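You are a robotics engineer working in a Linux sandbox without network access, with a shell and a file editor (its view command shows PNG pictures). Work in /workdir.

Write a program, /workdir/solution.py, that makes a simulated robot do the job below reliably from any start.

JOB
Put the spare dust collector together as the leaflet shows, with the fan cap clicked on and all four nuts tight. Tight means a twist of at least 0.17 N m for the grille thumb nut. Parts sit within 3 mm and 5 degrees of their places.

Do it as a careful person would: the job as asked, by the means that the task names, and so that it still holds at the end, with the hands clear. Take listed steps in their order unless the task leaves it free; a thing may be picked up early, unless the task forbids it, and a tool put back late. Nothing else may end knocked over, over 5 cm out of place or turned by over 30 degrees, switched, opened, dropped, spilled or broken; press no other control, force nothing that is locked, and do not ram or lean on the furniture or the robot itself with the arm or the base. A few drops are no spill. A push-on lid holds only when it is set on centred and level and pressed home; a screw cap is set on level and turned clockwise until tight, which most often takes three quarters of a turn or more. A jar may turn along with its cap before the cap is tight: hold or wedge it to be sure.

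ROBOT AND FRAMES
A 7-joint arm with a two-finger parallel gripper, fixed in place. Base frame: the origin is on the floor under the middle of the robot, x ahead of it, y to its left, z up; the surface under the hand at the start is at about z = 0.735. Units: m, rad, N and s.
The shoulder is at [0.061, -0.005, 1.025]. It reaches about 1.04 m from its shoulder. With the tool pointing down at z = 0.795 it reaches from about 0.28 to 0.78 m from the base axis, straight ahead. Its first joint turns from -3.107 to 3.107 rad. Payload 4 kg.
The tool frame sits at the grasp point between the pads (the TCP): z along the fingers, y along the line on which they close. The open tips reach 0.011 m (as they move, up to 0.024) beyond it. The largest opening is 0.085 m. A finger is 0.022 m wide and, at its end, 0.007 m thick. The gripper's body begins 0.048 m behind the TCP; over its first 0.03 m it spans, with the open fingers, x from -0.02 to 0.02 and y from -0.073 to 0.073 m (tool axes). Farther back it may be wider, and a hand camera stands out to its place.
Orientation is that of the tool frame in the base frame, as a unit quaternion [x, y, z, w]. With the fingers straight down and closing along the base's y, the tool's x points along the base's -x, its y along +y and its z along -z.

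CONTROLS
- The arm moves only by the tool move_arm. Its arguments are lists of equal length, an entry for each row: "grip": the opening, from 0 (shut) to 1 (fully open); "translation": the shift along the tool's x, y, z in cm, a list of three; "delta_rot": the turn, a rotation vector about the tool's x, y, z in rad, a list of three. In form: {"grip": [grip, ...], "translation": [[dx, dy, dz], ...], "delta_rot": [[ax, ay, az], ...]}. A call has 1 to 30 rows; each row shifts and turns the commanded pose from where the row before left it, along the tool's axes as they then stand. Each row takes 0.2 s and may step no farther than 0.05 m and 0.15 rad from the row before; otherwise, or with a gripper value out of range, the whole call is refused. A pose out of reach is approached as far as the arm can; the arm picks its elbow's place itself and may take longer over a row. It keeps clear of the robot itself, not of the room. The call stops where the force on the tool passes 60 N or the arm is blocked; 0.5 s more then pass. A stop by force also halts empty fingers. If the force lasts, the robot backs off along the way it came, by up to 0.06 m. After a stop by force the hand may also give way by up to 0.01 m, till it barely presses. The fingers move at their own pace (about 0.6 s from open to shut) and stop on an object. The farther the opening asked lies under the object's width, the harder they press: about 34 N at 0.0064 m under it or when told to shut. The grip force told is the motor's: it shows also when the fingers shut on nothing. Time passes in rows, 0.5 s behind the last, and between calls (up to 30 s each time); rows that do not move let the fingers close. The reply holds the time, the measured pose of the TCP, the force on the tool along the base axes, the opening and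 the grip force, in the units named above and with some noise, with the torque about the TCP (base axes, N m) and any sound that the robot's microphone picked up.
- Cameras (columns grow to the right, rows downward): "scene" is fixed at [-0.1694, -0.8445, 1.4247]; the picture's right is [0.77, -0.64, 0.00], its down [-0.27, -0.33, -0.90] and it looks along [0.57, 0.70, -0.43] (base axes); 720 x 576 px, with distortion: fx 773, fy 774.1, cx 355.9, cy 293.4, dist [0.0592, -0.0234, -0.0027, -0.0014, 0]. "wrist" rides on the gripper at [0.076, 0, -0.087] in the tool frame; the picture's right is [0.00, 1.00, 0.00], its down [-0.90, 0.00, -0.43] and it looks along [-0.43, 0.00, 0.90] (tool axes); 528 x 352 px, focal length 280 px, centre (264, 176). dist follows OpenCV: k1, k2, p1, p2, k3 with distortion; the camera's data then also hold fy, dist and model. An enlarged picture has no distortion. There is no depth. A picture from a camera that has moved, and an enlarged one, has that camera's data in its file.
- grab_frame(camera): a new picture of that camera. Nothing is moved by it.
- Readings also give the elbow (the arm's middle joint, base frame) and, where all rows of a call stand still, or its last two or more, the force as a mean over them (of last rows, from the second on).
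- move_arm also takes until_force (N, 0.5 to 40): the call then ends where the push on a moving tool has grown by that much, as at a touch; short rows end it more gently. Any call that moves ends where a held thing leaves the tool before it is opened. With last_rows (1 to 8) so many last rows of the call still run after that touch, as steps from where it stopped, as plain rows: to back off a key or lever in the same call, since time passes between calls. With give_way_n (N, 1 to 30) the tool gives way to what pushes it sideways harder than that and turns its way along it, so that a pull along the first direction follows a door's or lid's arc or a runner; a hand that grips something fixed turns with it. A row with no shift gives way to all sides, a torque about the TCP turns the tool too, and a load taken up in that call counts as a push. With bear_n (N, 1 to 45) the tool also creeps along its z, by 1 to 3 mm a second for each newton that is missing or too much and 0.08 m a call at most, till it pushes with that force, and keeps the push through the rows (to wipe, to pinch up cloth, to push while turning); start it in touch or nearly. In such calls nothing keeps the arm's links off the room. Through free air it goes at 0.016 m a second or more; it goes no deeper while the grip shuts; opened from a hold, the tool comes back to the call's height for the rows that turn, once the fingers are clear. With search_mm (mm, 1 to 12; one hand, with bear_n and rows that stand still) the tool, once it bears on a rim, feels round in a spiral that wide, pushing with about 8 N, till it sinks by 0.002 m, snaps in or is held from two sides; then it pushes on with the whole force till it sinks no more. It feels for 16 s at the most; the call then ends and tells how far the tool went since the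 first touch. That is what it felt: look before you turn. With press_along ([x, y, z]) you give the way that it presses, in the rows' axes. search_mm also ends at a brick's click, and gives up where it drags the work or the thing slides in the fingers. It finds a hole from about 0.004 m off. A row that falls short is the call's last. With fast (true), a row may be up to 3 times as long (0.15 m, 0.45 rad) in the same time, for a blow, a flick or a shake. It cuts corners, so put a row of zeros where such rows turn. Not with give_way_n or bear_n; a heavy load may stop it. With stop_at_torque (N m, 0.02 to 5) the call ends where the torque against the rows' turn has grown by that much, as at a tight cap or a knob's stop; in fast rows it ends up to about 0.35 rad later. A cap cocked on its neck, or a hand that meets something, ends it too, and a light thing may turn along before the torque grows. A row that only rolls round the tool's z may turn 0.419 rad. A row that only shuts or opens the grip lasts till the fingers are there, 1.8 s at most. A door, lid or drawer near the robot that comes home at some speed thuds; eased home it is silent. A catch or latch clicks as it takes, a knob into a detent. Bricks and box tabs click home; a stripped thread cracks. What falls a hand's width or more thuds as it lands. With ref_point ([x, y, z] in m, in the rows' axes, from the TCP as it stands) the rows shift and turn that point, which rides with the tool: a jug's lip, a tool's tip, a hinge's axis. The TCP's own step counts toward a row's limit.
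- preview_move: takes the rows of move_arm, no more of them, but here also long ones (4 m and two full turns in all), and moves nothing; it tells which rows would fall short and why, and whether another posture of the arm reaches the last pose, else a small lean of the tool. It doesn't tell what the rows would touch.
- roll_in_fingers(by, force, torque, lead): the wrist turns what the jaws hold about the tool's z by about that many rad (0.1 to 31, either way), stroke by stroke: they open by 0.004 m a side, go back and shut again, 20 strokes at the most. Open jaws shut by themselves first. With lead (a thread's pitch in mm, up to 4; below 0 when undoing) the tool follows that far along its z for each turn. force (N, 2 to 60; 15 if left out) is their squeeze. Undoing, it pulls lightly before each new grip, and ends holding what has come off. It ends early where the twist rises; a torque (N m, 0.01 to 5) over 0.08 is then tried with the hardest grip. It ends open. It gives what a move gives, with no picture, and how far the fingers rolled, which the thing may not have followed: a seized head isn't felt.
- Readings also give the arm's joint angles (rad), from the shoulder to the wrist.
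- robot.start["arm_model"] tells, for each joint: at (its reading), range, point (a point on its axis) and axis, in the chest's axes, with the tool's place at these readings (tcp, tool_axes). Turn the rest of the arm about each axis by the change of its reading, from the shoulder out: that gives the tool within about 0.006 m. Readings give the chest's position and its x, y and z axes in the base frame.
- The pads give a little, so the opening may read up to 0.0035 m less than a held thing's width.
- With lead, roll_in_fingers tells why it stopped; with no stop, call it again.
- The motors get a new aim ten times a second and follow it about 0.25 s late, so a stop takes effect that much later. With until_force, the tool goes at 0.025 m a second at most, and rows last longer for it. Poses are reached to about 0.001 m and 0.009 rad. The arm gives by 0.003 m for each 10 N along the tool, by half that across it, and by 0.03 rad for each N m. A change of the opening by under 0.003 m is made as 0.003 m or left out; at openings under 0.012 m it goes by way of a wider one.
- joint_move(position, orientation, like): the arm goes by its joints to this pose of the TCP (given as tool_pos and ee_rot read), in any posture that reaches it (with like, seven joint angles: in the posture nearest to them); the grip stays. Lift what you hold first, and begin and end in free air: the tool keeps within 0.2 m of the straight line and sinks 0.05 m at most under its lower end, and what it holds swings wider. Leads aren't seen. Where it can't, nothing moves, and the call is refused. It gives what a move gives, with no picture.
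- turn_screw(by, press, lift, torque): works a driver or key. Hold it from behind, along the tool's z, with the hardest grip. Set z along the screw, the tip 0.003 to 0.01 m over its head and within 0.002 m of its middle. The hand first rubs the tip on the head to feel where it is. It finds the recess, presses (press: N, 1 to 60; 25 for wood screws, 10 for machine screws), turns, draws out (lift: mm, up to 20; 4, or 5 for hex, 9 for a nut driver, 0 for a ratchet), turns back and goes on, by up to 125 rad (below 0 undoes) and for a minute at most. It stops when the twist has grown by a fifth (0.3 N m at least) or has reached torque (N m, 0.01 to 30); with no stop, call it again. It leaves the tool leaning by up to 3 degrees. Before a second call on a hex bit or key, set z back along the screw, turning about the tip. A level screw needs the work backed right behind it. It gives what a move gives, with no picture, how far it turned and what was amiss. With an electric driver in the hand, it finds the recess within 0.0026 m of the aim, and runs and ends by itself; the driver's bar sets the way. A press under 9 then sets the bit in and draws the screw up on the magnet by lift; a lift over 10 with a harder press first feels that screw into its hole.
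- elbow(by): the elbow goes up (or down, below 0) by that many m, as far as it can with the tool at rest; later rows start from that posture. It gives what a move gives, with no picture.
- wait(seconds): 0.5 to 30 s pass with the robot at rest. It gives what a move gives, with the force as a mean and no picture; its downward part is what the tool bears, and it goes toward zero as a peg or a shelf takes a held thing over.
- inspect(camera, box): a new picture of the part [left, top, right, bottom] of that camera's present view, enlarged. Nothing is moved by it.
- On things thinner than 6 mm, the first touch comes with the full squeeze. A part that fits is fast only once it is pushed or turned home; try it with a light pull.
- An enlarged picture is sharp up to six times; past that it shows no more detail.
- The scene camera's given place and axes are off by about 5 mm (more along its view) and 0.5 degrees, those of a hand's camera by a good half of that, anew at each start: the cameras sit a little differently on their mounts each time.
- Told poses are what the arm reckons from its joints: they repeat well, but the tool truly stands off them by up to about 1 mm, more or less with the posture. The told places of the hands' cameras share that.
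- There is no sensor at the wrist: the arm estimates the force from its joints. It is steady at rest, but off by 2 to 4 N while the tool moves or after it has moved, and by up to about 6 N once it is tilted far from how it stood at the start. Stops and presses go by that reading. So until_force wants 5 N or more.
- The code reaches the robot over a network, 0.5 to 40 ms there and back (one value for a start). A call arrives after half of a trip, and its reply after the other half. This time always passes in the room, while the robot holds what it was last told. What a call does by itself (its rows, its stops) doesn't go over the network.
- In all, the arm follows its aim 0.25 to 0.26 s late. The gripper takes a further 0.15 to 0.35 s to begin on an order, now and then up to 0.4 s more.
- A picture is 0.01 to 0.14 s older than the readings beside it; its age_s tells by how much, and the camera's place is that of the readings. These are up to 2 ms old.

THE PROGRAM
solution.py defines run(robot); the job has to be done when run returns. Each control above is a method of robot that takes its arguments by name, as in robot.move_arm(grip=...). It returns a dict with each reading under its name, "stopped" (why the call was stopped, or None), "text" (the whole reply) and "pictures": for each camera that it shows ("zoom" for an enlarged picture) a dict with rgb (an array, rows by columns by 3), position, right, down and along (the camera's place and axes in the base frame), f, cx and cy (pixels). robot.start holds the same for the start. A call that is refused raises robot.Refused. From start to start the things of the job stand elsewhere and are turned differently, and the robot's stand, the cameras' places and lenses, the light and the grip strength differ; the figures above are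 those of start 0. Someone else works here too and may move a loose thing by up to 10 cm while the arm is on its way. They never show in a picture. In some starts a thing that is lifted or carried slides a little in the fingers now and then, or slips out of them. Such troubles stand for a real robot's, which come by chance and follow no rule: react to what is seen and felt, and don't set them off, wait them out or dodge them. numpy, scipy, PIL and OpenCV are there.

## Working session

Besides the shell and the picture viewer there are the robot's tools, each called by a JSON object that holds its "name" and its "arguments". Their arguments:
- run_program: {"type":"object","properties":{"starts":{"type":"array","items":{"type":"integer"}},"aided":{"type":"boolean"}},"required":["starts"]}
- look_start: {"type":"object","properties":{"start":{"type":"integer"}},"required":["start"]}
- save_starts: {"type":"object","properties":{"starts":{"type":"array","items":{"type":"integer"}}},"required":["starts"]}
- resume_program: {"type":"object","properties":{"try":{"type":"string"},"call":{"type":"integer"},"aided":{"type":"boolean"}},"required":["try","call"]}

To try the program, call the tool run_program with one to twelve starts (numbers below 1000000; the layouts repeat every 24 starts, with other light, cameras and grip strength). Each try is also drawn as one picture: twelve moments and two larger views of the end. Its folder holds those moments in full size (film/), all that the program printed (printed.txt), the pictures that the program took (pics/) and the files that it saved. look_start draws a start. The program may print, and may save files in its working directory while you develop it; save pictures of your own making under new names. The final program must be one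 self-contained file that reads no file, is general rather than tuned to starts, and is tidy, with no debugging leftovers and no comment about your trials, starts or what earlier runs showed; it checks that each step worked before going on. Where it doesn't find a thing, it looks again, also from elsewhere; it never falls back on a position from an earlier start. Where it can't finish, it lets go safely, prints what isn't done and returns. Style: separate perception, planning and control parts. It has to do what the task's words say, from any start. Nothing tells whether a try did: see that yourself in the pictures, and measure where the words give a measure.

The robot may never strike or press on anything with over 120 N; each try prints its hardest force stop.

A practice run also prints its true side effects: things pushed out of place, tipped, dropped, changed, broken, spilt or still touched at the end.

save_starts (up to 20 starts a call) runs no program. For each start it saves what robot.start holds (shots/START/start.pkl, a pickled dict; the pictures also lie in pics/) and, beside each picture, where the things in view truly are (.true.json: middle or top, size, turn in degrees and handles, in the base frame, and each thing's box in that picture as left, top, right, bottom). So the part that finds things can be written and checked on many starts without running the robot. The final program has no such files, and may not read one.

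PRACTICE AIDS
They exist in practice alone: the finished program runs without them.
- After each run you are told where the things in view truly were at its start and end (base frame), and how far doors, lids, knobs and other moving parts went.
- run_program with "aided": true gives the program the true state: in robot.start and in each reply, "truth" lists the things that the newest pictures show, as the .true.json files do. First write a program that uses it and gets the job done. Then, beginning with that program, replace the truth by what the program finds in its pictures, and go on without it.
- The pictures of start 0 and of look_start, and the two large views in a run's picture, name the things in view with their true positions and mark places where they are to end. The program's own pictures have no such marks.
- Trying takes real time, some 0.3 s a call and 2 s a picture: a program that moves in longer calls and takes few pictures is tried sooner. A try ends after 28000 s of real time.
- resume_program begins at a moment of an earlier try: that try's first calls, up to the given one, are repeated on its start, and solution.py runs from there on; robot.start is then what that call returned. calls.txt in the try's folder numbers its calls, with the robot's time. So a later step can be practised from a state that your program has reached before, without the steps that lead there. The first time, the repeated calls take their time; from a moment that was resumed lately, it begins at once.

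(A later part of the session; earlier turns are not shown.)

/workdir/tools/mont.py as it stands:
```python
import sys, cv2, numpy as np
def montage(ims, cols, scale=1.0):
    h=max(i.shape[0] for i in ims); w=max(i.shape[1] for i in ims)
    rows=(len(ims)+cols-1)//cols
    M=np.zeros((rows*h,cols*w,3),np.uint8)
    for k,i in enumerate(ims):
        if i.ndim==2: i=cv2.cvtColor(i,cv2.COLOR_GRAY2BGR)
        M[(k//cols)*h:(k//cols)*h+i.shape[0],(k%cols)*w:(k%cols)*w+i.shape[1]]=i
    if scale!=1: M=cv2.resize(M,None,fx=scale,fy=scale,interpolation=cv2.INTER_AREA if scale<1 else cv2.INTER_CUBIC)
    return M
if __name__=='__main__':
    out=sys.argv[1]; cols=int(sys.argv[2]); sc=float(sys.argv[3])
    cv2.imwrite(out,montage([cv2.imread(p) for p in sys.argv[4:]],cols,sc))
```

```bash
cd /workdir && cat dev/debug.py tools/build.sh tools/log.sh tools/dev.py tools/t_plan.py; ls runs | tail -30; ls runs/023_start96; df -h /workdir | tail -1; ls shots | head -40
```

```text
# ---- dev only ----
import pickle, time, functools
np.set_printoptions(suppress=True, linewidth=200, precision=2)
TK={'dust collector housing':HOUSING,'fan motor':MOTOR,'fan wheel':FAN,'fan cap':CAP,'wrist rest':REST,'pleated filter':FILTER,'grille thumb nut':NUT,'spacer sleeve':SLEEVE,'filter frame':FRAME,'slotted grille':GRILLE}
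def tpose(t): return Pose.flat(t['centre'][0],t['centre'][1],t['foot_top_z'][0] if t['tilt']<1 else t['centre'][2]-0.009,np.radians(t['yaw']))
DEV={'n':0,'pic':0,'truth':None,'t':0}
def fmt(p): return f'[{p.p[0]*1000:.1f} {p.p[1]*1000:.1f} {(p.p[2]-TABLE)*1000:.1f} y{math.degrees(p.yaw):.1f} t{math.degrees(p.tilt):.1f}]'
LOG=open('log.txt','w'); T0=time.time()
def say(*a): print(f'#{DEV["n"]} t{DEV["t"]:.0f} r{time.time()-T0:.0f}',*a,file=LOG,flush=True)
_read=Arm.read
def read(self,reply):
    _read(self,reply); DEV['t']=reply['t']; DEV['reply']=reply
    extra=[l for l in self.text.split('\n') if l.split(':')[0] not in('t','tool_pos','ee_rot','wrist_force','moment','width','finger_force','joint angles','elbow','chest position','chest axes','mean force','stops so far',"joints allow a turn about the tool's z of")]
    if extra and not reply.get('pictures'): say('   TEXT',' / '.join(extra)[:400],'F',self.force,'w',round(self.width*1000,1),*(['q',self.joints,'elbow',self.elbow] if 'leant' in self.text or 'reach' in self.text else []))
Arm.read=read
_picture=Arm.picture
def picture(self,*a,**k):
    v=_picture(self,*a,**k); DEV['pic']+=1; v.n=DEV['n']
    pickle.dump(dict(pic={k:x for k,x in DEV['last']['pictures']['zoom'].items() if k!='rgb'},mount=(self.mount.p,self.mount.R),seat=(self.seat.p,self.seat.R),width=self.width,truth=DEV['last'].get('truth')),open(f'v{v.n:03d}.pkl','wb'))
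    return v
Arm.picture=picture
_omatch=Observer.match
def omatch(self,part,view,search):
    f=_omatch(self,part,view,search)
    c=change_between(part.kind,part.pose,f.pose)
    say(f'  match v{view.n} {part.kind.name}: sup {f.support:.2f} share {f.share:.2f} d',c[:3]*1000,np.degrees(c[3:]),'surprise %.1f'%(part.surprise(f,view) if f.covariance is not None else -1),fmt(f.pose))
    im=np.ascontiguousarray(view.image[...,::-1].astype(np.uint8))
    others=[(o.kind,o.pose) for o in self.scene.near(part.middle,0.13,[part])]
    P,px,n,sh=model_edges(part.kind,f.pose,view,others)
    if len(P):
        off,g=view.nearest_edges(px,n,3.0)
        for p,gg,o in zip(px,g,off): cv2.circle(im,tuple(np.round(p*8).astype(int)),7,(0,200,0) if gg and abs(o)<1.8 else (0,0,255),-1,cv2.LINE_AA,3)
    cv2.putText(im,f'{view.n} {part.kind.name} {f.support:.2f}',(4,14),0,0.5,(255,0,255),1,cv2.LINE_AA)
    cv2.imwrite(f'm{view.n:03d}_{part.kind.name.split()[-1]}.jpg',im)
    pickle.dump(dict(kind=part.kind.name,guess=(part.pose.p,part.pose.R),search=search,found=(f.pose.p,f.pose.R),others=[(k.name,p.p,p.R) for k,p in others]),open(f'm{view.n:03d}_{part.kind.name.split()[-1]}.pkl','wb'))
    return f
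Observer.match=omatch
def traced(cls,name,show=None):
    fn=getattr(cls,name)
    @functools.wraps(fn)
    def w(self,*a,**k):
        try: r=fn(self,*a,**k)
        except Setback as e:
            say(f'{name} SETBACK',e); raise
        say(name,show(self,r,*a,**k) if show else '')
        return r
    setattr(cls,name,w)
traced(Hand,'take',lambda s,r,part,g:f'{part.kind.name} pitch {math.degrees(g.pitch):.0f} skew {math.degrees(g.skew):.0f} at {g.grip.at*1000} w {s.arm.width*1000:.1f} ff {DEV["reply"]["finger_force"]} in-hand offset {(g.square@s.anchor.inverse()@part.pose).p*1000} {np.degrees(turn_of((g.square@s.anchor.inverse()@part.pose).R))} q {s.arm.joints}')
def truth_near(kind,p):
    c=[t for t in DEV['truth'] or [] if TK.get(t['name']) is kind]
    if not c: return ''
    t=min(c,key=lambda t:norm(np.array(t['centre'])-p)); return f"TRUE {np.array(t['centre'])*1000-(0,0,735)} foot {t['foot_top_z'][0]*1000-735:.0f} yaw {t['yaw']} tilt {t['tilt']}"
traced(Job,'fit',lambda s,r,seat:f'DONE {seat.kind.name} {fmt(seat.part.pose)} '+truth_near(seat.kind,seat.part.middle))
traced(Job,'screw',lambda s,r,seat:f'DONE {fmt(s.fitted(HOUSING).pose)} '+truth_near(NUT,seat.part.middle)+' '+truth_near(HOUSING,seat.part.middle))
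traced(Job,'fetch',lambda s,r,kind:f'{fmt(s.part.pose)}')
traced(Job,'find_housing',lambda s,r:f'{fmt(s.fitted(HOUSING).pose)} mount {s.arm.mount.p*1000} stand {s.scene.stand and (s.scene.stand.place.p,s.scene.stand.half,np.degrees(s.scene.stand.place.tilt))}')
traced(Job,'find_parts',lambda s,r:(pickle.dump(dict(parts=[(p.kind.name,p.pose.p,p.pose.R) for p in s.scene.parts],ground=s.scene.ground.map,stand=s.scene.stand and (s.scene.stand.place.p,s.scene.stand.place.R,s.scene.stand.half)),open('scene.pkl','wb')),' '.join(f'{p.kind.name[-4:]}{fmt(p.pose)}' for p in s.scene.parts))[1])
traced(Job,'bring_housing_near',lambda s,r:fmt(s.fitted(HOUSING).pose))
traced(Observer,'seek_assembly'); traced(Observer,'confirm',lambda s,r,p:f'{r} {p.kind.name} {fmt(p.pose)} '+truth_near(p.kind,p.middle)); traced(Hand,'put_back'); traced(Arm,'unwind',lambda s,r:f'{s.joints}')
traced(Hand,'press',lambda s,r,p:f'{s.arm.snapped}'); traced(Job,'click'); traced(Hand,'feel_for',lambda s,r,p:f'left {r*1000:.1f}'); traced(Hand,'tighten',lambda s,r,p:f'{r}'); traced(Hand,'run_down',lambda s,r,*a:f'q {s.arm.joints}')
traced(Hand,'roll',lambda s,r,a,*b:f'{a:.1f} F {s.arm.force} Mz {DEV["reply"]["moment"][2]:.2f} sw {s.reach.swivel(s.arm.pose,s.arm.elbow)[0]:.2f} w {s.arm.width*1000:.1f} ff {DEV["reply"]["finger_force"]}')
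traced(Observer,'trace',lambda s,r,kind,p:f'{r} {kind.name} near {p*1000} '+(fmt(s.scene.parts[-1].pose)+f' mid {s.scene.parts[-1].middle*1000-(0,0,735)}' if r else '')+' '+truth_near(kind,s.scene.parts[-1].middle if r else p))
_locate=locate
def locate(kind,views,others):
    pickle.dump(dict(kind=kind.name,views=[v.n for v in views],others=[(k.name,p.p,p.R) for k,p in others],truth=DEV['truth']),open(f'loc{views[0].n:03d}.pkl','wb'))
    return _locate(kind,views,others)
_order=Arm.order
def order(self,name,**k):
    q=self.joints; p=self.pose; t=DEV['t']; sw=self.reach.swivel(self.pose,self.elbow); _order(self,name,**k)
    if name=='elbow': say('elbow',k,'swivel %.2f -> %.2f'%(sw[0],self.reach.swivel(self.pose,self.elbow)[0]),q[:3],self.joints[:3],'moved %.1f'%(norm(self.pose.p-p.p)*1000),'dt %.1f'%(DEV['t']-t))
Arm.order=order
_run=run
def run(robot):
    try: _run(robot)
    except Exception:
        import traceback; say('CRASH',traceback.format_exc()); print('CRASH')
traced(Hand,'lower',lambda s,r,place,*a,**k:f'left {r*1000:.1f} F {s.arm.force} lateral {(s.held.pose.p-place.p)[:2]*1000}')

class Spy:
    def __init__(self,robot):
        self._r=robot; self.start=dict(robot.start); self.Refused=robot.Refused
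        if 'wrist' not in self.start.get('pictures',{}): self.start['pictures']={'wrist':dict(rgb=np.zeros((352,528,3)),f=279.5,cx=264.,cy=176.)}
    def __getattr__(self,name):
        fn=getattr(self._r,name)
        def w(**k):
            DEV['n']+=1; r=fn(**k); DEV['last']=r
            if r.get('pictures') and 'truth' in r: DEV['truth']=r['truth']
            return r
        return w
_init=Arm.__init__
Arm.__init__=lambda self,robot,scene:_init(self,Spy(robot),scene)
#!/bin/bash
# usage: build.sh [extra dev file]
cd /workdir; cat src/[a-y]_*.py "$@" > solution.py; python3 -m py_compile solution.py && wc -l solution.py
#!/bin/bash
# usage: log.sh run from to
sed -n "${2:-1},${3:-9999}p" /workdir/runs/$1/log.txt | sed 's/the force on the tool changed by as much as was asked; the commanded pose now lies on the row.s line, as far along as the tool got/FORCE/; s/ r[0-9]* / /; s/  */ /g; s/\[ /[/g; s/ \]/]/g' | cut -c1-${4:-190}
import sys,pickle,json,os,glob,time
sys.path.insert(0,'/workdir/tools')
from mont import montage
for f in sorted(glob.glob('/workdir/src/[a-y]_*.py')): exec(compile(open(f).read(),f,'exec'))
np.set_printoptions(suppress=True,linewidth=200,precision=2)
TK={'dust collector housing':HOUSING,'fan motor':MOTOR,'fan wheel':FAN,'fan cap':CAP,'wrist rest':REST,'pleated filter':FILTER,'grille thumb nut':NUT,'spacer sleeve':SLEEVE,'filter frame':FRAME,'slotted grille':GRILLE}
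def tpose(t): return Pose.flat(t['centre'][0],t['centre'][1],t['foot_top_z'][0] if t['tilt']<1 else t['centre'][2]-0.009,np.radians(t['yaw']))
def draw(view,items,scale=2,others=()):
    im=cv2.resize(view.image[...,::-1].astype(np.uint8),None,fx=scale,fy=scale,interpolation=cv2.INTER_CUBIC)
    for kind,pose in items:
        P,px,n,sh=model_edges(kind,pose,view,others)
        if len(P)==0: continue
        off,f=view.nearest_edges(px,n,2.0)
        for p,g,o in zip(px,f,off): cv2.circle(im,tuple(np.round((p+0.5)*scale*8-4).astype(int)),9,(0,200,0) if g and abs(o)<1.2 else (0,0,255),-1,cv2.LINE_AA,3)
    return im
from PIL import Image
def load_view(run,n):
    d=pickle.load(open(f'{run}/v{n:03d}.pkl','rb')); pic=dict(d['pic']); pic['rgb']=np.array(Image.open(sorted(glob.glob(f'{run}/pics/*_zoom.png'),key=lambda f:int(os.path.basename(f).split('_')[0]))[view_numbers(run).index(n)]).convert('RGB'))
    v=View(pic,Pose(*d['mount']),d['width'],Pose(*d['seat'])); v.n=n; v.truth=d.get('truth'); return v
def view_numbers(run): return sorted(int(os.path.basename(f)[1:-4]) for f in glob.glob(f'{run}/v*.pkl'))
exec(open('/workdir/tools/dev.py').read())
def truth(s):
    f=sorted(glob.glob(f'/workdir/shots/{s}/pics/*scene*.true.json'))[0]
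    T=json.load(open(f)); return T['things'] if isinstance(T,dict) else T
for s in map(int,sys.argv[1:]):
    st=pickle.load(open(f'/workdir/shots/{s}/start.pkl','rb')); reach=Reach(st); sc=Scene()
    sc.parts=[Part(TK[t['name']],tpose(t),spread(1,1)) for t in truth(s)]; sc.ground.map[:]=0
    f=f'runs/017_start{s}/scene.pkl'
    if os.path.exists(f): sc.ground.map=pickle.load(open(f,'rb'))['ground']
    H=sc.of_kind(HOUSING,False)[0]; H.fitted=True; out=[]; t0=time.time()
    J=Job.__new__(Job); J.scene=sc; J.reach=reach; J.start=np.array(st['tool_pos'])
    sc.ground.known=[J.start,*(p.middle for p in sc.parts)]
    if not studs_in_reach(reach,H.pose):
        P=nearer_places(sc,reach,H); T=plan_transfer(sc,reach,H,P[:1],0,True)
        out.append(f'DRAG {(P[0].p-H.pose.p)[:2]*1000} {np.degrees(wrap(P[0].yaw-H.pose.yaw)):.0f} '+(f'p{np.degrees(T.grasp.pitch):.0f} {T.grasp.grip.at*1000}' if T else 'NONE')); H.pose=P[0]
    def fetch(kind):
        for part in sc.of_kind(kind,False):
            spots=free_spots(sc,reach,part)[:2]
            T=plan_transfer(sc,reach,part,[Pose.flat(*spot,k*math.pi/6) for spot in spots for k in range(12)],0.06,True)
            if T: break
        else: raise Failure(f'NONE({len(spots)} spots)')
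        out.append(f'[p{np.degrees(T.grasp.pitch):.0f} sk{np.degrees(T.grasp.skew):.0f} at{T.grasp.grip.at[0]*1000:.0f},{T.grasp.grip.at[1]*1000:.0f} r{reach.radius(T.place.p):.2f}]'); part.pose=T.place
    J.fetch=fetch
    for seat in leaflet():
        c=sc.of_kind(seat.kind,False)
        if not c: out.append('?'); continue
        try: part,T=J.choose(seat); out.append(f'{seat.kind.name[-4:]}{np.degrees(T.grasp.pitch):.0f}')
        except Failure as e: out.append(f'{seat.kind.name[-4:]} {e}'); part=c[0]
        part.pose=J.place_of(seat); part.fitted=True
    print(s,' '.join(out),f'{time.time()-t0:.0f}s',flush=True)
017_start12
017_start13
017_start16
017_start18
017_start20
017_start4
017_start8
017_start9
018_start12
018_start13
018_start16
018_start20
018_start21
018_start4
019_start12
020_start20
021_start12
022_start20
023_start101
023_start102
023_start103
023_start104
023_start105
023_start106
023_start107
023_start110
023_start96
023_start97
023_start98
023_start99
calls.txt
film.png
log.txt
printed.txt
solution.py
v004.pkl
v006.pkl
v008.pkl
v010.pkl
v012.pkl
v014.pkl
v016.pkl
v018.pkl
v020.pkl
v022.pkl
v024.pkl
v026.pkl
v028.pkl
v031.pkl
v033.pkl
v035.pkl
v037.pkl
v039.pkl
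v041.pkl
v043.pkl
v045.pkl
v047.pkl
v049.pkl
v051.pkl
v053.pkl
v055.pkl
v057.pkl
v059.pkl
v061.pkl
v063.pkl
v065.pkl
v067.pkl
v069.pkl
v071.pkl
v073.pkl
v076.pkl
v078.pkl
v080.pkl
v082.pkl
v084.pkl
v087.pkl
v089.pkl
v091.pkl
v094.pkl
v097.pkl
v100.pkl
v103.pkl
v105.pkl
v107.pkl
/dev/vda        252G  1.8G   80G   3% /
0
1
10
11
12
13
14
15
16
17
18
19
2
20
21
22
23
3
4
5
6
7
8
9
```

```bash
cd /workdir && for s in 97 98 99 101 102 103 104 105 106 107 110; do echo "== $s"; tools/log.sh 023_start$s 1 9999 210 | grep -E "SETBACK|left the tool|trace|thud" | head -24; done | cut -c1-210
```

```text
== 97
#216 t317 seek_assembly SETBACK the housing is not to be seen
#216 t317 fit SETBACK the housing is not to be seen
#228 t335 trace True filter frame near [332.89 535.38 746.87] [333.0 535.1 0.4 y30.4 t0.2] mid [332.92 535.12 11.86] TRUE [333. 535. 11.] foot 0 yaw 30.0 tilt 0
#244 t358 seek_assembly SETBACK the housing is not to be seen
#244 t358 fit SETBACK the housing is not to be seen
#256 t378 trace True filter frame near [333.29 535.29 746.89] [333.2 534.7 0.7 y-149.6 t0.1] mid [333.21 534.69 12.17] TRUE [333. 535. 11.] foot 0 yaw 30.0 tilt 0
#274 t404 seek_assembly SETBACK the housing is not to be seen
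#274 t404 fit SETBACK the housing is not to be seen
#286 t424 trace True filter frame near [332.3 534.72 746.84] [333.0 534.1 0.5 y30.7 t0.1] mid [332.98 534.12 11.95] TRUE [333. 534. 11.] foot 0 yaw 30.0 tilt 0
#304 t450 seek_assembly SETBACK the housing is not to be seen
#304 t450 fit SETBACK the housing is not to be seen
#316 t468 trace True filter frame near [332.72 534.95 747.53] [332.8 534.3 0.0 y30.9 t0.2] mid [332.72 534.29 11.52] TRUE [332. 534. 11.] foot 0 yaw 31.0 tilt 0
#332 t489 seek_assembly SETBACK the housing is not to be seen
#332 t489 fit SETBACK the housing is not to be seen
== 98
#49 t82 take SETBACK the motor is not where it was
#49 t82 fit SETBACK the motor is not where it was
#57 t92 trace True motor near [536.76 487.65 759.22] [572.0 411.8 4.3 y-0.2 t0.3] mid [572.11 411.74 25.54] TRUE [572. 412. 25.] foot 4 yaw 0.0 tilt 0
#251 t359 TEXT heard: thud / stopped in row 22: the held thing left the tool; the commanded pose is now the measured one F [-1.6 0.5 0.] w 0.0
#251 t359 seek_assembly SETBACK the arm was stopped on its way
#251 t359 fit SETBACK the arm was stopped on its way
#259 t365 trace True filter frame near [568.29 116.21 1061.03] [375.0 202.0 0.3 y72.0 t0.3] mid [375.03 201.96 11.8] TRUE [376. 202. 11.] foot 0 yaw -108.0 tilt 0
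#266 t393 TEXT stopped in row 3: the held thing left the tool; the commanded pose is now the measured one F [-1.2 0.6 -0.2] w 0.0
#267 t393 fit SETBACK the filter frame has left the fingers
#275 t404 trace True filter frame near [375.34 201.97 766.25] [375.6 202.0 0.4 y71.9 t0.1] mid [375.59 201.97 11.91] TRUE [376. 202. 11.] foot 0 yaw -108.0 tilt 0
#293 t445 seek_assembly SETBACK the housing is not to be seen
#293 t445 fit SETBACK the housing is not to be seen
#305 t466 trace True filter frame near [376.58 202.11 746.64] [376.2 202.4 0.3 y71.9 t0.1] mid [376.25 202.36 11.82] TRUE [377. 202. 11.] foot 0 yaw -108.0 tilt 0
#697 t1242 TEXT stopped in row 3: the held thing left the tool; the commanded pose is now the measured one F [-0.7 1.9 -2.1] w 21.7
#698 t1242 fetch SETBACK the wrist rest has left the fingers
#698 t1242 fit SETBACK the wrist rest has left the fingers
#706 t1250 trace True wrist rest near [763.62 381.43 773.72] [760.9 381.7 5.5 y82.5 t3.3] mid [761.03 382.42 17.47] TRUE [762. 382. 16.] foot 4 yaw -97.0 tilt 0
== 99
#210 t298 TEXT stopped in row 4: the held thing left the tool; the commanded pose is now the measured one F [1.1 0.4 -1.5] w 0.0
#210 t298 fit SETBACK the arm was stopped on its way
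#218 t305 trace True filter frame near [342.1 552.69 875.63] [342.7 553.1 0.1 y29.9 t0.1] mid [342.71 553.11 11.58] TRUE [342. 554. 11.] foot 0 yaw 30.0 tilt 0
#237 t340 seek_assembly SETBACK the housing is not to be seen
#237 t340 fit SETBACK the housing is not to be seen
#251 t364 trace True filter frame near [343.43 554.38 746.91] [343.3 554.1 -0.3 y-150.5 t0.2] mid [343.35 554.08 11.19] TRUE [343. 555. 11.] foot 0 yaw 30.0 tilt 0
#297 t433 TEXT heard: thud / stopped in row 9: the held thing left the tool; the commanded pose is now the measured one F [0. -0.8 -2.1] w 37.2
#297 t433 fit SETBACK the arm was stopped on its way
#305 t440 trace True filter near [515.72 301.72 873.32] [386.7 303.3 1.3 y93.9 t0.7] mid [386.63 303.18 9.72] TRUE [387. 303. 8.] foot 0 yaw 94.0 tilt 180
#330 t482 fit SETBACK the grille has left the fingers
#342 t498 trace True grille near [750.71 -255.08 755.38] [759.2 -258.5 8.9 y-44.8 t4.3] mid [759.89 -258.64 17.91] TRUE [761. -259. 18.] foot 1 yaw -45.0 tilt 4
#364 t533 take SETBACK the thumb nut is not where it was
#364 t533 fit SETBACK the thumb nut is not where it was
#372 t541 trace True thumb nut near [745.16 -138.13 746.68] [727.1 -146.2 4.7 y5.8 t1.8] mid [727.13 -146.02 11.68] TRUE [728. -145. 11.] foot 4 yaw 126.0 tilt 0
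#450 t709 take SETBACK the thumb nut is not where it was
#450 t709 fit SETBACK the thumb nut is not where it was
#459 t719 trace True thumb nut near [522.26 -210.39 746.16] [501.4 -203.2 5.3 y0.1 t1.2] mid [501.55 -203.17 12.27] TRUE [503. -203. 11.] foot 4 yaw -150.0 tilt 0
#461 t727 take SETBACK the thumb nut is not where it was
#461 t727 fit SETBACK the thumb nut is not where it was
#469 t734 trace True thumb nut near [525.23 -39.59 747.69] [577.2 -47.9 4.5 y24.2 t0.3] mid [577.23 -47.94 11.47] TRUE [578. -47. 11.] foot 4 yaw -95.0 tilt 0
#649 t1130 take SETBACK the thumb nut is not where it was
#649 t1130 fit SETBACK the thumb nut is not where it was
#657 t1137 trace True thumb nut near [592.8 -48.62 746.93] [512.6 -34.8 3.7 y-75.9 t2.8] mid [512.32 -34.92 10.63] TRUE [576. 53. 94.] foot 87 yaw -106.0 tilt 0
#744 t1323 TEXT heard: thud / stopped in row 8: the held thing left the tool; the commanded pose is now the measured one F [1.3 1.5 -3.1] w 22.0
== 101
#419 t693 take SETBACK the thumb nut is not between the fingers
#419 t693 fit SETBACK the thumb nut is not between the fingers
#428 t703 trace True thumb nut near [595.89 -217.04 746.11] [525.2 -250.4 3.0 y2.3 t0.4] mid [525.16 -250.44 10.] TRUE [525. -251. 11.] foot 4 yaw -177.0 tilt 0
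== 102
== 103
#76 t124 TEXT heard: thud / stopped in row 6: the held thing left the tool; the commanded pose is now the measured one F [0.5 0.5 -0.3] w 17.6
#76 t124 fit SETBACK the arm was stopped on its way
#84 t132 trace True fan wheel near [658.28 312.27 873.5] [657.3 372.0 4.9 y15.8 t0.3] mid [657.24 371.98 13.41] TRUE [657. 370. 12.] foot 4 yaw -87.0 tilt 0
#177 t253 fit SETBACK the spacer sleeve has left the fingers
#178 t254 TEXT stopped in row 1: the held thing left the tool; the commanded pose is now the measured one F [0.1 -0.4 0.1] w 6.7
#185 t260 trace True spacer sleeve near [690.5 -158.09 783.] [689.4 -160.6 3.8 y-3.5 t0.4] mid [689.21 -160.64 28.74] TRUE [690. -162. 29.] foot 4 yaw 167.0 tilt 0
== 104
== 105
#67 t121 bring_housing_near SETBACK the housing is still too far off
#615 t1115 fetch SETBACK the wrist rest has left the fingers
#615 t1115 fit SETBACK the wrist rest has left the fingers
#623 t1124 trace True wrist rest near [816.89 231.65 774.14] [820.2 231.6 4.0 y89.5 t2.7] mid [820.74 231.57 16.02] TRUE [821. 232. 16.] foot 4 yaw -90.0 tilt 0
== 106
#133 t183 fit SETBACK the motor does not lie in its seat
#141 t192 trace True motor near [589.21 104.5 767.24] [587.8 102.6 11.4 y48.2 t1.4] mid [587.26 102.48 32.58] TRUE [587. 102. 33.] foot 11 yaw -42.0 tilt 0
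#284 t360 fit SETBACK the fan cap has left the fingers
#292 t367 trace False fan cap near [588.42 102.27 851.64] TRUE [413. 297. 5.] foot 0 yaw -8.0 tilt 180
#339 t473 fit SETBACK the fan cap does not go into its seat
#351 t490 trace True fan cap near [412.31 295.44 740.48] [412.9 295.6 -0.3 y-0.8 t1.1] mid [412.85 295.46 4.67] TRUE [412. 295. 5.] foot 0 yaw -7.0 tilt 180
#386 t572 fit SETBACK the fan cap does not go into its seat
#398 t589 trace True fan cap near [413.22 296.21 740.62] [413.2 295.9 0.4 y0.0 t1.8] mid [413.35 295.96 5.39] TRUE [413. 296. 5.] foot 0 yaw -8.0 tilt 180
#407 t602 TEXT heard: thud / stopped in row 7: the held thing left the tool; the commanded pose is now the measured one F [-0.2 -1.4 1.6] w 10.5
#407 t602 fit SETBACK the arm was stopped on its way
#415 t610 trace True fan cap near [488.07 237.92 869.44] [499.4 278.2 5.1 y-68.6 t18.4] mid [497.86 278.18 9.81] TRUE [498. 278. 5.] foot 0 yaw -83.0 tilt 0
#419 t631 take SETBACK the fingers met something beside the fan cap
#419 t631 fit SETBACK the fingers met something beside the fan cap
== 107
#83 t128 TEXT stopped in row 6: the held thing left the tool; the commanded pose is now the measured one F [-0.4 0.5 1.7] w 18.0
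#83 t128 fit SETBACK the arm was stopped on its way
#91 t135 trace False fan wheel near [653.17 352.78 873.74] TRUE [649. 441. 12.] foot 4 yaw 68.0 tilt 180
#103 t159 fit SETBACK the fan wheel has left the fingers
#111 t167 trace False fan wheel near [649.02 438.44 774.21] TRUE [649. 439. 12.] foot 4 yaw 68.0 tilt 180
#123 t188 fit SETBACK the fan wheel has left the fingers
#131 t196 trace True fan wheel near [649.07 435.71 774.53] [649.6 433.5 7.1 y13.1 t0.4] mid [649.64 433.51 15.58] TRUE [650. 437. 12.] foot 4 yaw 64.0 tilt 180
#166 t284 fit SETBACK the fan wheel does not go into its seat
#178 t301 trace False fan wheel near [651.52 433.53 756.83] TRUE [652. 436. 12.] foot 4 yaw 65.0 tilt 180
#217 t373 fit SETBACK the fan wheel does not go into its seat
== 110
#49 t84 take SETBACK the motor is not where it was
#49 t84 fit SETBACK the motor is not where it was
#58 t93 trace True motor near [556.02 377.99 759.99] [604.0 295.6 4.4 y56.8 t0.9] mid [603.94 295.9 25.56] TRUE [604. 295. 25.] foot 4 yaw 146.0 tilt 0
```

```bash
cd /workdir && cat runs/023_start96/log.txt | cut -c1-200 | head -30; head -12 runs/023_start96/calls.txt | cut -c1-200; python3 - <<'E'
import json,glob
f=sorted(glob.glob('/workdir/shots/0/pics/*scene*.true.json'))[0]
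T=json.load(open(f)); T=T['things'] if isinstance(T,dict) else T
for t in T: print(t['name'],t['centre'],t['yaw'],t.get('tilt'))
E
```

```text
#1 t4 r3 unwind [-0.22  0.46  0.02  1.22 -0.01  1.46 -1.49]
#3 t12 r10 elbow {'by': 0.02480558047376383} swivel 0.63 -> 0.29 [-0.34  0.79 -0.76] [-0.19  0.71 -0.33] moved 0.6 dt 1.6
#75 t132 r163 elbow {'by': 0.02} swivel 0.57 -> 0.22 [-0.08  1.06  0.68] [-0.18  1.03  0.3 ] moved 0.5 dt 1.7
#107 t201 r243 put_back 
1 4.4 s joint_move
2 10.3 s move_arm
3 11.9 s elbow
4 12.0 s inspect
5 13.2 s move_arm
6 13.2 s inspect
7 15.1 s move_arm
8 15.1 s inspect
9 17.8 s move_arm
10 17.9 s inspect
11 20.1 s move_arm
12 20.1 s inspect
dust collector housing [0.65, 0.175, 0.784] -173.0 0
fan motor [0.539, 0.423, 0.76] -89.0 0
fan wheel [0.656, 0.455, 0.747] -35.0 0
spacer sleeve [0.708, 0.003, 0.764] 108.0 0
spacer sleeve [0.727, -0.074, 0.764] 99.0 0
spacer sleeve [0.726, 0.304, 0.76] 115.0 0
spacer sleeve [0.614, -0.155, 0.764] 71.0 0
filter frame [0.681, 0.615, 0.75] -89.0 0
pleated filter [0.539, 0.615, 0.747] 1.0 0
pleated filter [0.519, -0.131, 0.747] -38.0 0
slotted grille [0.745, -0.202, 0.756] -169.0 4
wrist rest [0.751, 0.449, 0.751] -89.0 0
fan cap [0.502, 0.568, 0.744] 144.0 0
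grille thumb nut [0.578, 0.016, 0.746] -92.0 0
grille thumb nut [0.597, -0.05, 0.746] 73.0 0
grille thumb nut [0.522, 0.017, 0.746] -92.0 0
```

```bash
cd /workdir && tools/log.sh 023_start106 1 9999 200 | awk -F'[# ]' '$2>=110 && $2<=293' | grep -v elbow | head -90; sed -n '276,284p' runs/023_start106/calls.txt
```

```text
#111 t139 find_parts sing[589.4 104.5 0.0 y-41.4 t0.1] rame[739.2 500.3 4.3 y88.1 t0.3] ille[752.0 -255.8 13.0 y-97.2 t0.4] heel[718.7 332.9 4.4 y10.4 t0.7] rest[801.8 332.6 3.7 y88.1 t1.1] lter[603.4
#111 t139 bring_housing_near [589.4 104.5 0.0 y-41.4 t0.1]
#113 t144 match v113 motor: sup 0.96 share 1.00 d [-0.87 0.3 0.37] [-0.1 -0.02 0.27] surprise 0.4 [584.0 424.7 4.6 y87.7 t0.0]
#116 t148 match v116 motor: sup 0.93 share 1.00 d [0.07 -0.15 -0.18] [-0.02 0.36 -0.07] surprise 1.0 [583.9 424.6 4.4 y87.6 t0.3]
#117 t150 take motor pitch 0 skew 0 at [0. 0.] w 39.9 ff 27.2 in-hand offset [-0. 0.23 0.18] [-0.02 -0. -0.] q [0.69 1.14 0.03 0.81 -0.03 1.19 -0.7]
#119 t151 match v119 motor: sup 0.92 share 0.82 d [-0.06 0.05 -0.2] [-0.02 0.28 -0.14] surprise 0.5 [583.5 424.7 24.4 y87.8 t0.3]
#121 t154 match v121 motor: sup 0.90 share 0.83 d [-0.05 -0.04 -0.09] [-0.15 0.12 0.05] surprise 0.3 [588.8 103.4 110.8 y138.5 t0.3]
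#122 t154 match v122 housing: sup 0.87 share 0.71 d [-0.32 -0.01 -0.22] [-0.09 -0.06 -0.04] surprise 0.6 [589.1 104.4 -0.2 y-41.5 t0.2]
#125 t157 match v125 housing: sup 0.88 share 0.53 d [0.15 0.02 -0.42] [0.05 0.12 -0.01] surprise 0.9 [589.2 104.5 -0.5 y-41.5 t0.1]
#127 t160 TEXT stopped in row 9: FORCE F [-0.8 -1.6 -1.2] w 39.9
#127 t160 lower left 4.4 F [-0.8 -1.6 -1.2] lateral [0.05 0.09]
#128 t178 TEXT the tool went since the first touch: [-0.0024, -0.002, -0.0004] F [-1.13 -1.84 6.22] w 39.9
#128 t178 feel_for left 0.0
#131 t181 match v131 motor: sup 0.96 share 1.00 d [-1.43 -2.13 0.62] [-0.21 0.05 -0.41] surprise 3.4 [587.8 102.3 11.7 y138.1 t0.2]
#133 t183 match v133 motor: sup 0.85 share 1.00 d [-1.76 -2. 0.25] [-0.1 -0.04 -0.43] surprise 3.7 [587.5 102.5 11.3 y138.1 t0.1]
#133 t183 fit SETBACK the motor does not lie in its seat
#133 t183 put_back 
#141 t192 trace True motor near [589.21 104.5 767.24] [587.8 102.6 11.4 y48.2 t1.4] mid [587.26 102.48 32.58] TRUE [587. 102. 33.] foot 11 yaw -42.0 tilt 0
#143 t205 match v143 motor: sup 0.99 share 0.97 d [0.09 0.2 -0.24] [-0.51 0.92 -0.06] surprise 1.4 [587.5 102.7 11.1 y48.2 t0.5]
#146 t209 match v146 motor: sup 0.89 share 0.84 d [0.01 -0.12 0.32] [-0.08 0.86 -0.09] surprise 1.4 [587.4 102.6 11.5 y48.1 t0.3]
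#147 t210 take motor pitch 0 skew 0 at [0. 0.] w 39.9 ff 27.4 in-hand offset [-0. -0.94 0.53] [0.01 0. 0.] q [0.27 0.83 0.14 1.54 -0.15 0.77 -0.8]
#149 t212 match v149 motor: sup 0.94 share 0.84 d [0.13 0.08 0.09] [0.14 0.88 -0.01] surprise 1.1 [587.1 102.1 31.4 y48.2 t0.4]
#151 t215 match v151 motor: sup 0.89 share 0.84 d [0.08 0.1 0.21] [-0.66 0.07 0.08] surprise 1.0 [589.1 104.7 111.3 y138.4 t0.5]
#152 t215 match v152 housing: sup 0.88 share 0.66 d [-1.17 -2.15 0.36] [-0.11 -0.01 -0.35] surprise 1.1 [588.1 102.3 -0.1 y-41.8 t0.1]
#155 t218 match v155 housing: sup 0.88 share 0.55 d [-0.13 -0.22 -0.05] [-0.06 0.1 0.] surprise 0.5 [587.9 102.1 -0.2 y-41.8 t0.1]
#157 t221 lower left 0.1 F [-1. -2.5 1.5] lateral [0.22 -0.1]
#160 t224 match v160 motor: sup 0.95 share 0.87 d [0.55 0.43 0.43] [-0.04 -0.28 -0.25] surprise 1.0 [588.6 102.5 11.7 y137.9 t0.3]
#160 t224 fit DONE motor [588.3 102.4 11.3 y138.1 t0.1] TRUE [588. 102. 33.] foot 11 yaw 48.0 tilt 0
#162 t227 match v162 fan wheel: sup 0.75 share 1.00 d [-0.56 0.02 1.31] [-0.17 0.69 -0.15] surprise 0.7 [718.0 332.8 5.8 y10.2 t0.1]
#165 t231 match v165 fan wheel: sup 0.76 share 0.80 d [0.68 0.14 -0.22] [0.01 -0.28 0.03] surprise 3.0 [718.7 333.0 5.5 y10.3 t0.3]
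#166 t233 take fan wheel pitch 6 skew 0 at [0. 0.] w 26.1 ff 27.0 in-hand offset [0.41 0. 0.25] [0. -0.09 0.] q [0.47 1.25 -0.02 0.55 0.05 1.24 -0.32]
#168 t234 match v168 fan wheel: sup 0.71 share 0.70 d [-0.46 0.02 -1.51] [-0.24 0.27 0.27] surprise 2.9 [718.0 332.9 24.1 y10.3 t0.3]
#170 t237 match v170 fan wheel: sup 0.61 share 0.70 d [0.41 0.22 0.6] [0.62 -1.13 0.07] surprise 2.8 [588.5 102.5 112.2 y35.3 t1.3]
#171 t237 match v171 motor: sup 0.90 share 0.35 d [1.09 0.37 2.31] [-0.6 -0.13 -0.04] surprise 2.8 [589.5 102.5 13.6 y138.1 t0.7]
#174 t239 match v174 motor: sup 0.94 share 0.24 d [-0.09 -0.2 1.19] [0.38 0. -1.8] surprise 1.8 [588.9 102.4 13.3 y136.3 t0.3]
#176 t243 lower left -0.7 F [-3.1 -1.9 1.9] lateral [0.42 0.09]
#179 t246 match v179 fan wheel: sup 0.74 share 0.90 d [0.42 -0.04 -1.09] [0.15 0.24 -0.08] surprise 0.8 [589.0 102.1 31.5 y33.7 t0.2]
#179 t246 fit DONE fan wheel [589.1 102.2 32.0 y33.7 t0.0] TRUE [588. 101. 40.] foot 31 yaw -68.0 tilt 0
#276 t345 match v276 fan cap: sup 0.93 share 1.00 d [-0.2 -1.73 2.03] [-0.22 -0.43 -0.02] surprise 1.0 [517.3 331.3 1.1 y-0.5 t0.5]
#279 t349 match v279 fan cap: sup 0.96 share 1.00 d [-0.49 -0.25 -0.31] [0.29 -0.05 0.77] surprise 2.3 [516.8 331.1 0.3 y0.3 t0.3]
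#280 t355 take fan cap pitch 0 skew 0 at [0. 0.] w 22.8 ff 27.6 in-hand offset [0. -0.21 -0.29] [-0.1 0. -0.] q [0.47 0.93 -0.28 1.39 0.3 0.86 0.71]
#282 t356 match v282 fan cap: sup 0.97 share 0.76 d [-2.21 0.03 -0.9] [-0.66 0.08 0.] surprise 5.3 [514.4 330.9 18.0 y-0.6 t1.0]
#284 t360 match v284 fan cap: sup 0.00 share 0.00 d [0. 0. 0.] [-0. 0. 0.] surprise -1.0 [588.4 102.3 111.7 y-73.3 t0.3]
#284 t360 match v284 fan cap: sup 0.00 share 0.00 d [0. 0. 0.] [-0. 0. 0.] surprise -1.0 [588.4 102.3 111.7 y-73.3 t0.3]
#284 t360 fit SETBACK the fan cap has left the fingers
#284 t360 put_back 
#292 t367 trace False fan cap near [588.42 102.27 851.64] TRUE [413. 297. 5.] foot 0 yaw -8.0 tilt 180
276 345.0 s inspect
277 346.2 s move_arm
278 349.3 s move_arm
279 349.4 s inspect
280 355.0 s move_arm
281 356.1 s move_arm
282 356.1 s inspect
283 359.6 s move_arm
284 359.7 s inspect
```

```bash
cd /workdir && tools/log.sh 023_start99 1 9999 220 | awk -F'[# ]' '($2>=288 && $2<=298) || $2>=725' | grep -v elbow | head -50; echo; tools/log.sh 023_start107 1 9999 220 | awk -F'[# ]' '($2>=74 && $2<=84)'
```

```text
#288 t418 match v288 filter: sup 0.97 share 0.93 d [1.18 0.21 0.11] [-0.22 0.12 -0.16] surprise 1.7 [584.6 117.7 66.0 y15.8 t0.2]
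#288 t418 fit DONE filter [584.5 117.7 65.9 y15.9 t0.1] TRUE [585. 118. 74.] foot 66 yaw 16.0 tilt 0
#290 t424 match v290 filter: sup 0.99 share 0.79 d [0.23 -0.31 -1.28] [0.1 0.07 0.01] surprise 0.5 [439.1 352.5 0.0 y157.0 t0.1]
#293 t428 match v293 filter: sup 0.98 share 1.00 d [0.03 0.12 0.3] [0.04 0.19 0.02] surprise 0.7 [439.1 352.6 0.3 y157.0 t0.2]
#294 t429 take filter pitch 0 skew 0 at [0. 0.] w 39.9 ff 18.4 in-hand offset [-0. 0.02 0.08] [0.03 -0. 0.] q [0.76 0.83 0.02 1.59 -0.03 0.72 0.45]
#296 t430 match v296 filter: sup 0.97 share 0.91 d [0.01 0.06 -0.08] [0.07 0.12 -0.08] surprise 0.4 [439.0 353.0 20.4 y157.0 t0.3]
#297 t433 TEXT heard: thud / stopped in row 9: the held thing left the tool; the commanded pose is now the measured one F [0. -0.8 -2.1] w 37.2
#297 t433 fit SETBACK the arm was stopped on its way
#297 t433 put_back 
#726 t1290 roll -5.2 F [0.8 -0.7 -2.3] Mz 0.27 sw 0.82 w 31.9 ff 0.0
#726 t1290 run_down q [-0.18 1.11 -0.9 0.94 0.8 1.38 2.22]
#727 t1290 match v727 grille: sup 0.95 share 0.38 d [0.24 -0.16 -0.02] [-0.05 -0.1 -0.18] surprise 0.4 [617.9 127.6 83.4 y15.8 t0.1]
#728 t1290 match v728 thumb nut: sup 0.91 share 1.00 d [-0.47 0.4 -1.36] [0.41 0.02 1.22] surprise 3.7 [692.7 86.0 87.0 y17.0 t0.4]
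#731 t1294 roll 0.4 F [0.3 -0.6 -1.4] Mz 0.40 sw 0.75 w 24.7 ff 32.1
#733 t1308 TEXT fingers rolled: 0.017 / strokes: 2 / stopped: the twist at the wrist rose to the torque asked for F [0.59 -1.72 -3.04] w 37.6
#733 t1308 tighten True
#734 t1309 screw DONE [617.1 127.6 -0.3 y-164.2 t0.2] TRUE [576. 53. 94.] foot 87 yaw -106.0 tilt 0 TRUE [618. 128. 49.] foot 0 yaw -164.0 tilt 0
#737 t1314 match v737 wrist rest: sup 0.97 share 1.00 d [-0.61 -0.18 0.9] [1.49 2.75 0.15] surprise 1.6 [761.2 381.3 4.8 y89.8 t4.0]
#740 t1318 match v740 wrist rest: sup 0.90 share 0.93 d [-0.5 -0.07 0.41] [-0.32 2.56 -0.02] surprise 5.1 [760.2 381.1 5.2 y89.8 t6.2]
#741 t1320 take wrist rest pitch 33 skew -5 at [0. 0.] w 30.4 ff 31.6 in-hand offset [-0.66 0. -1.32] [-0. 0.36 0.] q [0.24 1.41 -0.28 0.39 -0.31 1.17 1.36]
#743 t1321 match v743 wrist rest: sup 1.00 share 0.67 d [-0.01 1.44 -1.17] [0.27 0.36 -1.07] surprise 2.6 [762.4 382.2 24.0 y86.1 t0.9]
#744 t1323 TEXT heard: thud / stopped in row 8: the held thing left the tool; the commanded pose is now the measured one F [1.3 1.5 -3.1] w 22.0
#744 t1323 fetch SETBACK the arm was stopped on its way
#744 t1323 fit SETBACK the arm was stopped on its way
#744 t1323 put_back 
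#752 t1332 trace True wrist rest near [605.67 313.54 875.34] [659.7 343.8 7.4 y87.2 t3.9] mid [659.93 344.55 19.35] TRUE [660. 346. 19.] foot 4 yaw -93.0 tilt 4
#754 t1346 match v754 wrist rest: sup 1.00 share 0.81 d [0.1 0.33 0.38] [0.64 -1.12 0.1] surprise 0.6 [660.0 344.3 7.8 y87.3 t3.0]
#757 t1350 match v757 wrist rest: sup 0.99 share 1.00 d [0.19 0.12 0.21] [0.02 -0.29 -0.03] surprise 0.9 [660.2 344.4 8.0 y87.2 t3.0]
#758 t1352 take wrist rest pitch 2 skew 0 at [0. 0.] w 30.0 ff 31.1 in-hand offset [0.3 -0. -0.45] [0. -0.13 0.] q [0.51 1.22 -0.06 0.64 0.07 1.3 0.97]
#760 t1353 match v760 wrist rest: sup 0.98 share 0.78 d [-0.05 -0.44 0.73] [-0.25 -0.19 -0.11] surprise 2.5 [659.6 344.1 27.8 y87.2 t3.3]
#762 t1357 match v762 wrist rest: sup 0.94 share 0.78 d [-0.19 -0. 0.06] [0.09 -0.08 -0.01] surprise 0.9 [600.6 186.8 111.6 y15.8 t0.3]
#763 t1357 match v763 grille: sup 0.99 share 0.53 d [-1.04 -0.53 -0.14] [-0. -0.1 -0.13] surprise 0.6 [616.8 127.1 83.3 y15.7 t0.1]
#766 t1362 lower left 1.3 F [0.6 -0.9 2.1] lateral [0.71 0.22]
#769 t1365 match v769 wrist rest: sup 0.89 share 1.00 d [0.17 -0.07 0.66] [0.31 0.22 -0.37] surprise 0.6 [600.2 186.8 87.0 y15.3 t0.4]
#769 t1365 fit DONE wrist rest [600.1 186.8 86.7 y15.5 t0.2] TRUE [601. 187. 99.] foot 87 yaw -164.0 tilt 0
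#769 t1365 put_back 

#74 t117 match v74 motor: sup 0.97 share 0.86 d [0.49 0.3 -0.38] [-0.07 -0.09 -0.19] surprise 0.8 [603.3 231.6 10.9 y-96.8 t0.1]
#74 t117 fit DONE motor [603.2 231.6 11.0 y-96.6 t0.1] TRUE [604. 233. 33.] foot 11 yaw 174.0 tilt 0
#76 t120 match v76 fan wheel: sup 0.79 share 1.00 d [2.04 -0.34 2.37] [0.21 0.55 -0.12] surprise 1.2 [669.5 419.4 6.1 y13.0 t0.5]
#79 t123 match v79 fan wheel: sup 0.78 share 0.79 d [-0.02 0.38 -1.33] [0.56 -0.21 -0.16] surprise 3.4 [669.5 419.8 4.7 y12.9 t0.5]
#80 t125 take fan wheel pitch 9 skew 0 at [0. 0.] w 25.6 ff 24.4 in-hand offset [-0.25 -0.07 -0.68] [0.03 -0.12 0.] q [0.6 1.2 -0.02 0.67 0.04 1.12 -0.13]
#82 t126 match v82 fan wheel: sup 0.66 share 0.67 d [-0.26 -0.99 -3.15] [0.29 -0.1 0.] surprise 6.1 [669.7 417.4 22.3 y12.9 t0.1]
#83 t128 TEXT stopped in row 6: the held thing left the tool; the commanded pose is now the measured one F [-0.4 0.5 1.7] w 18.0
#83 t128 fit SETBACK the arm was stopped on its way
#83 t128 put_back 
```

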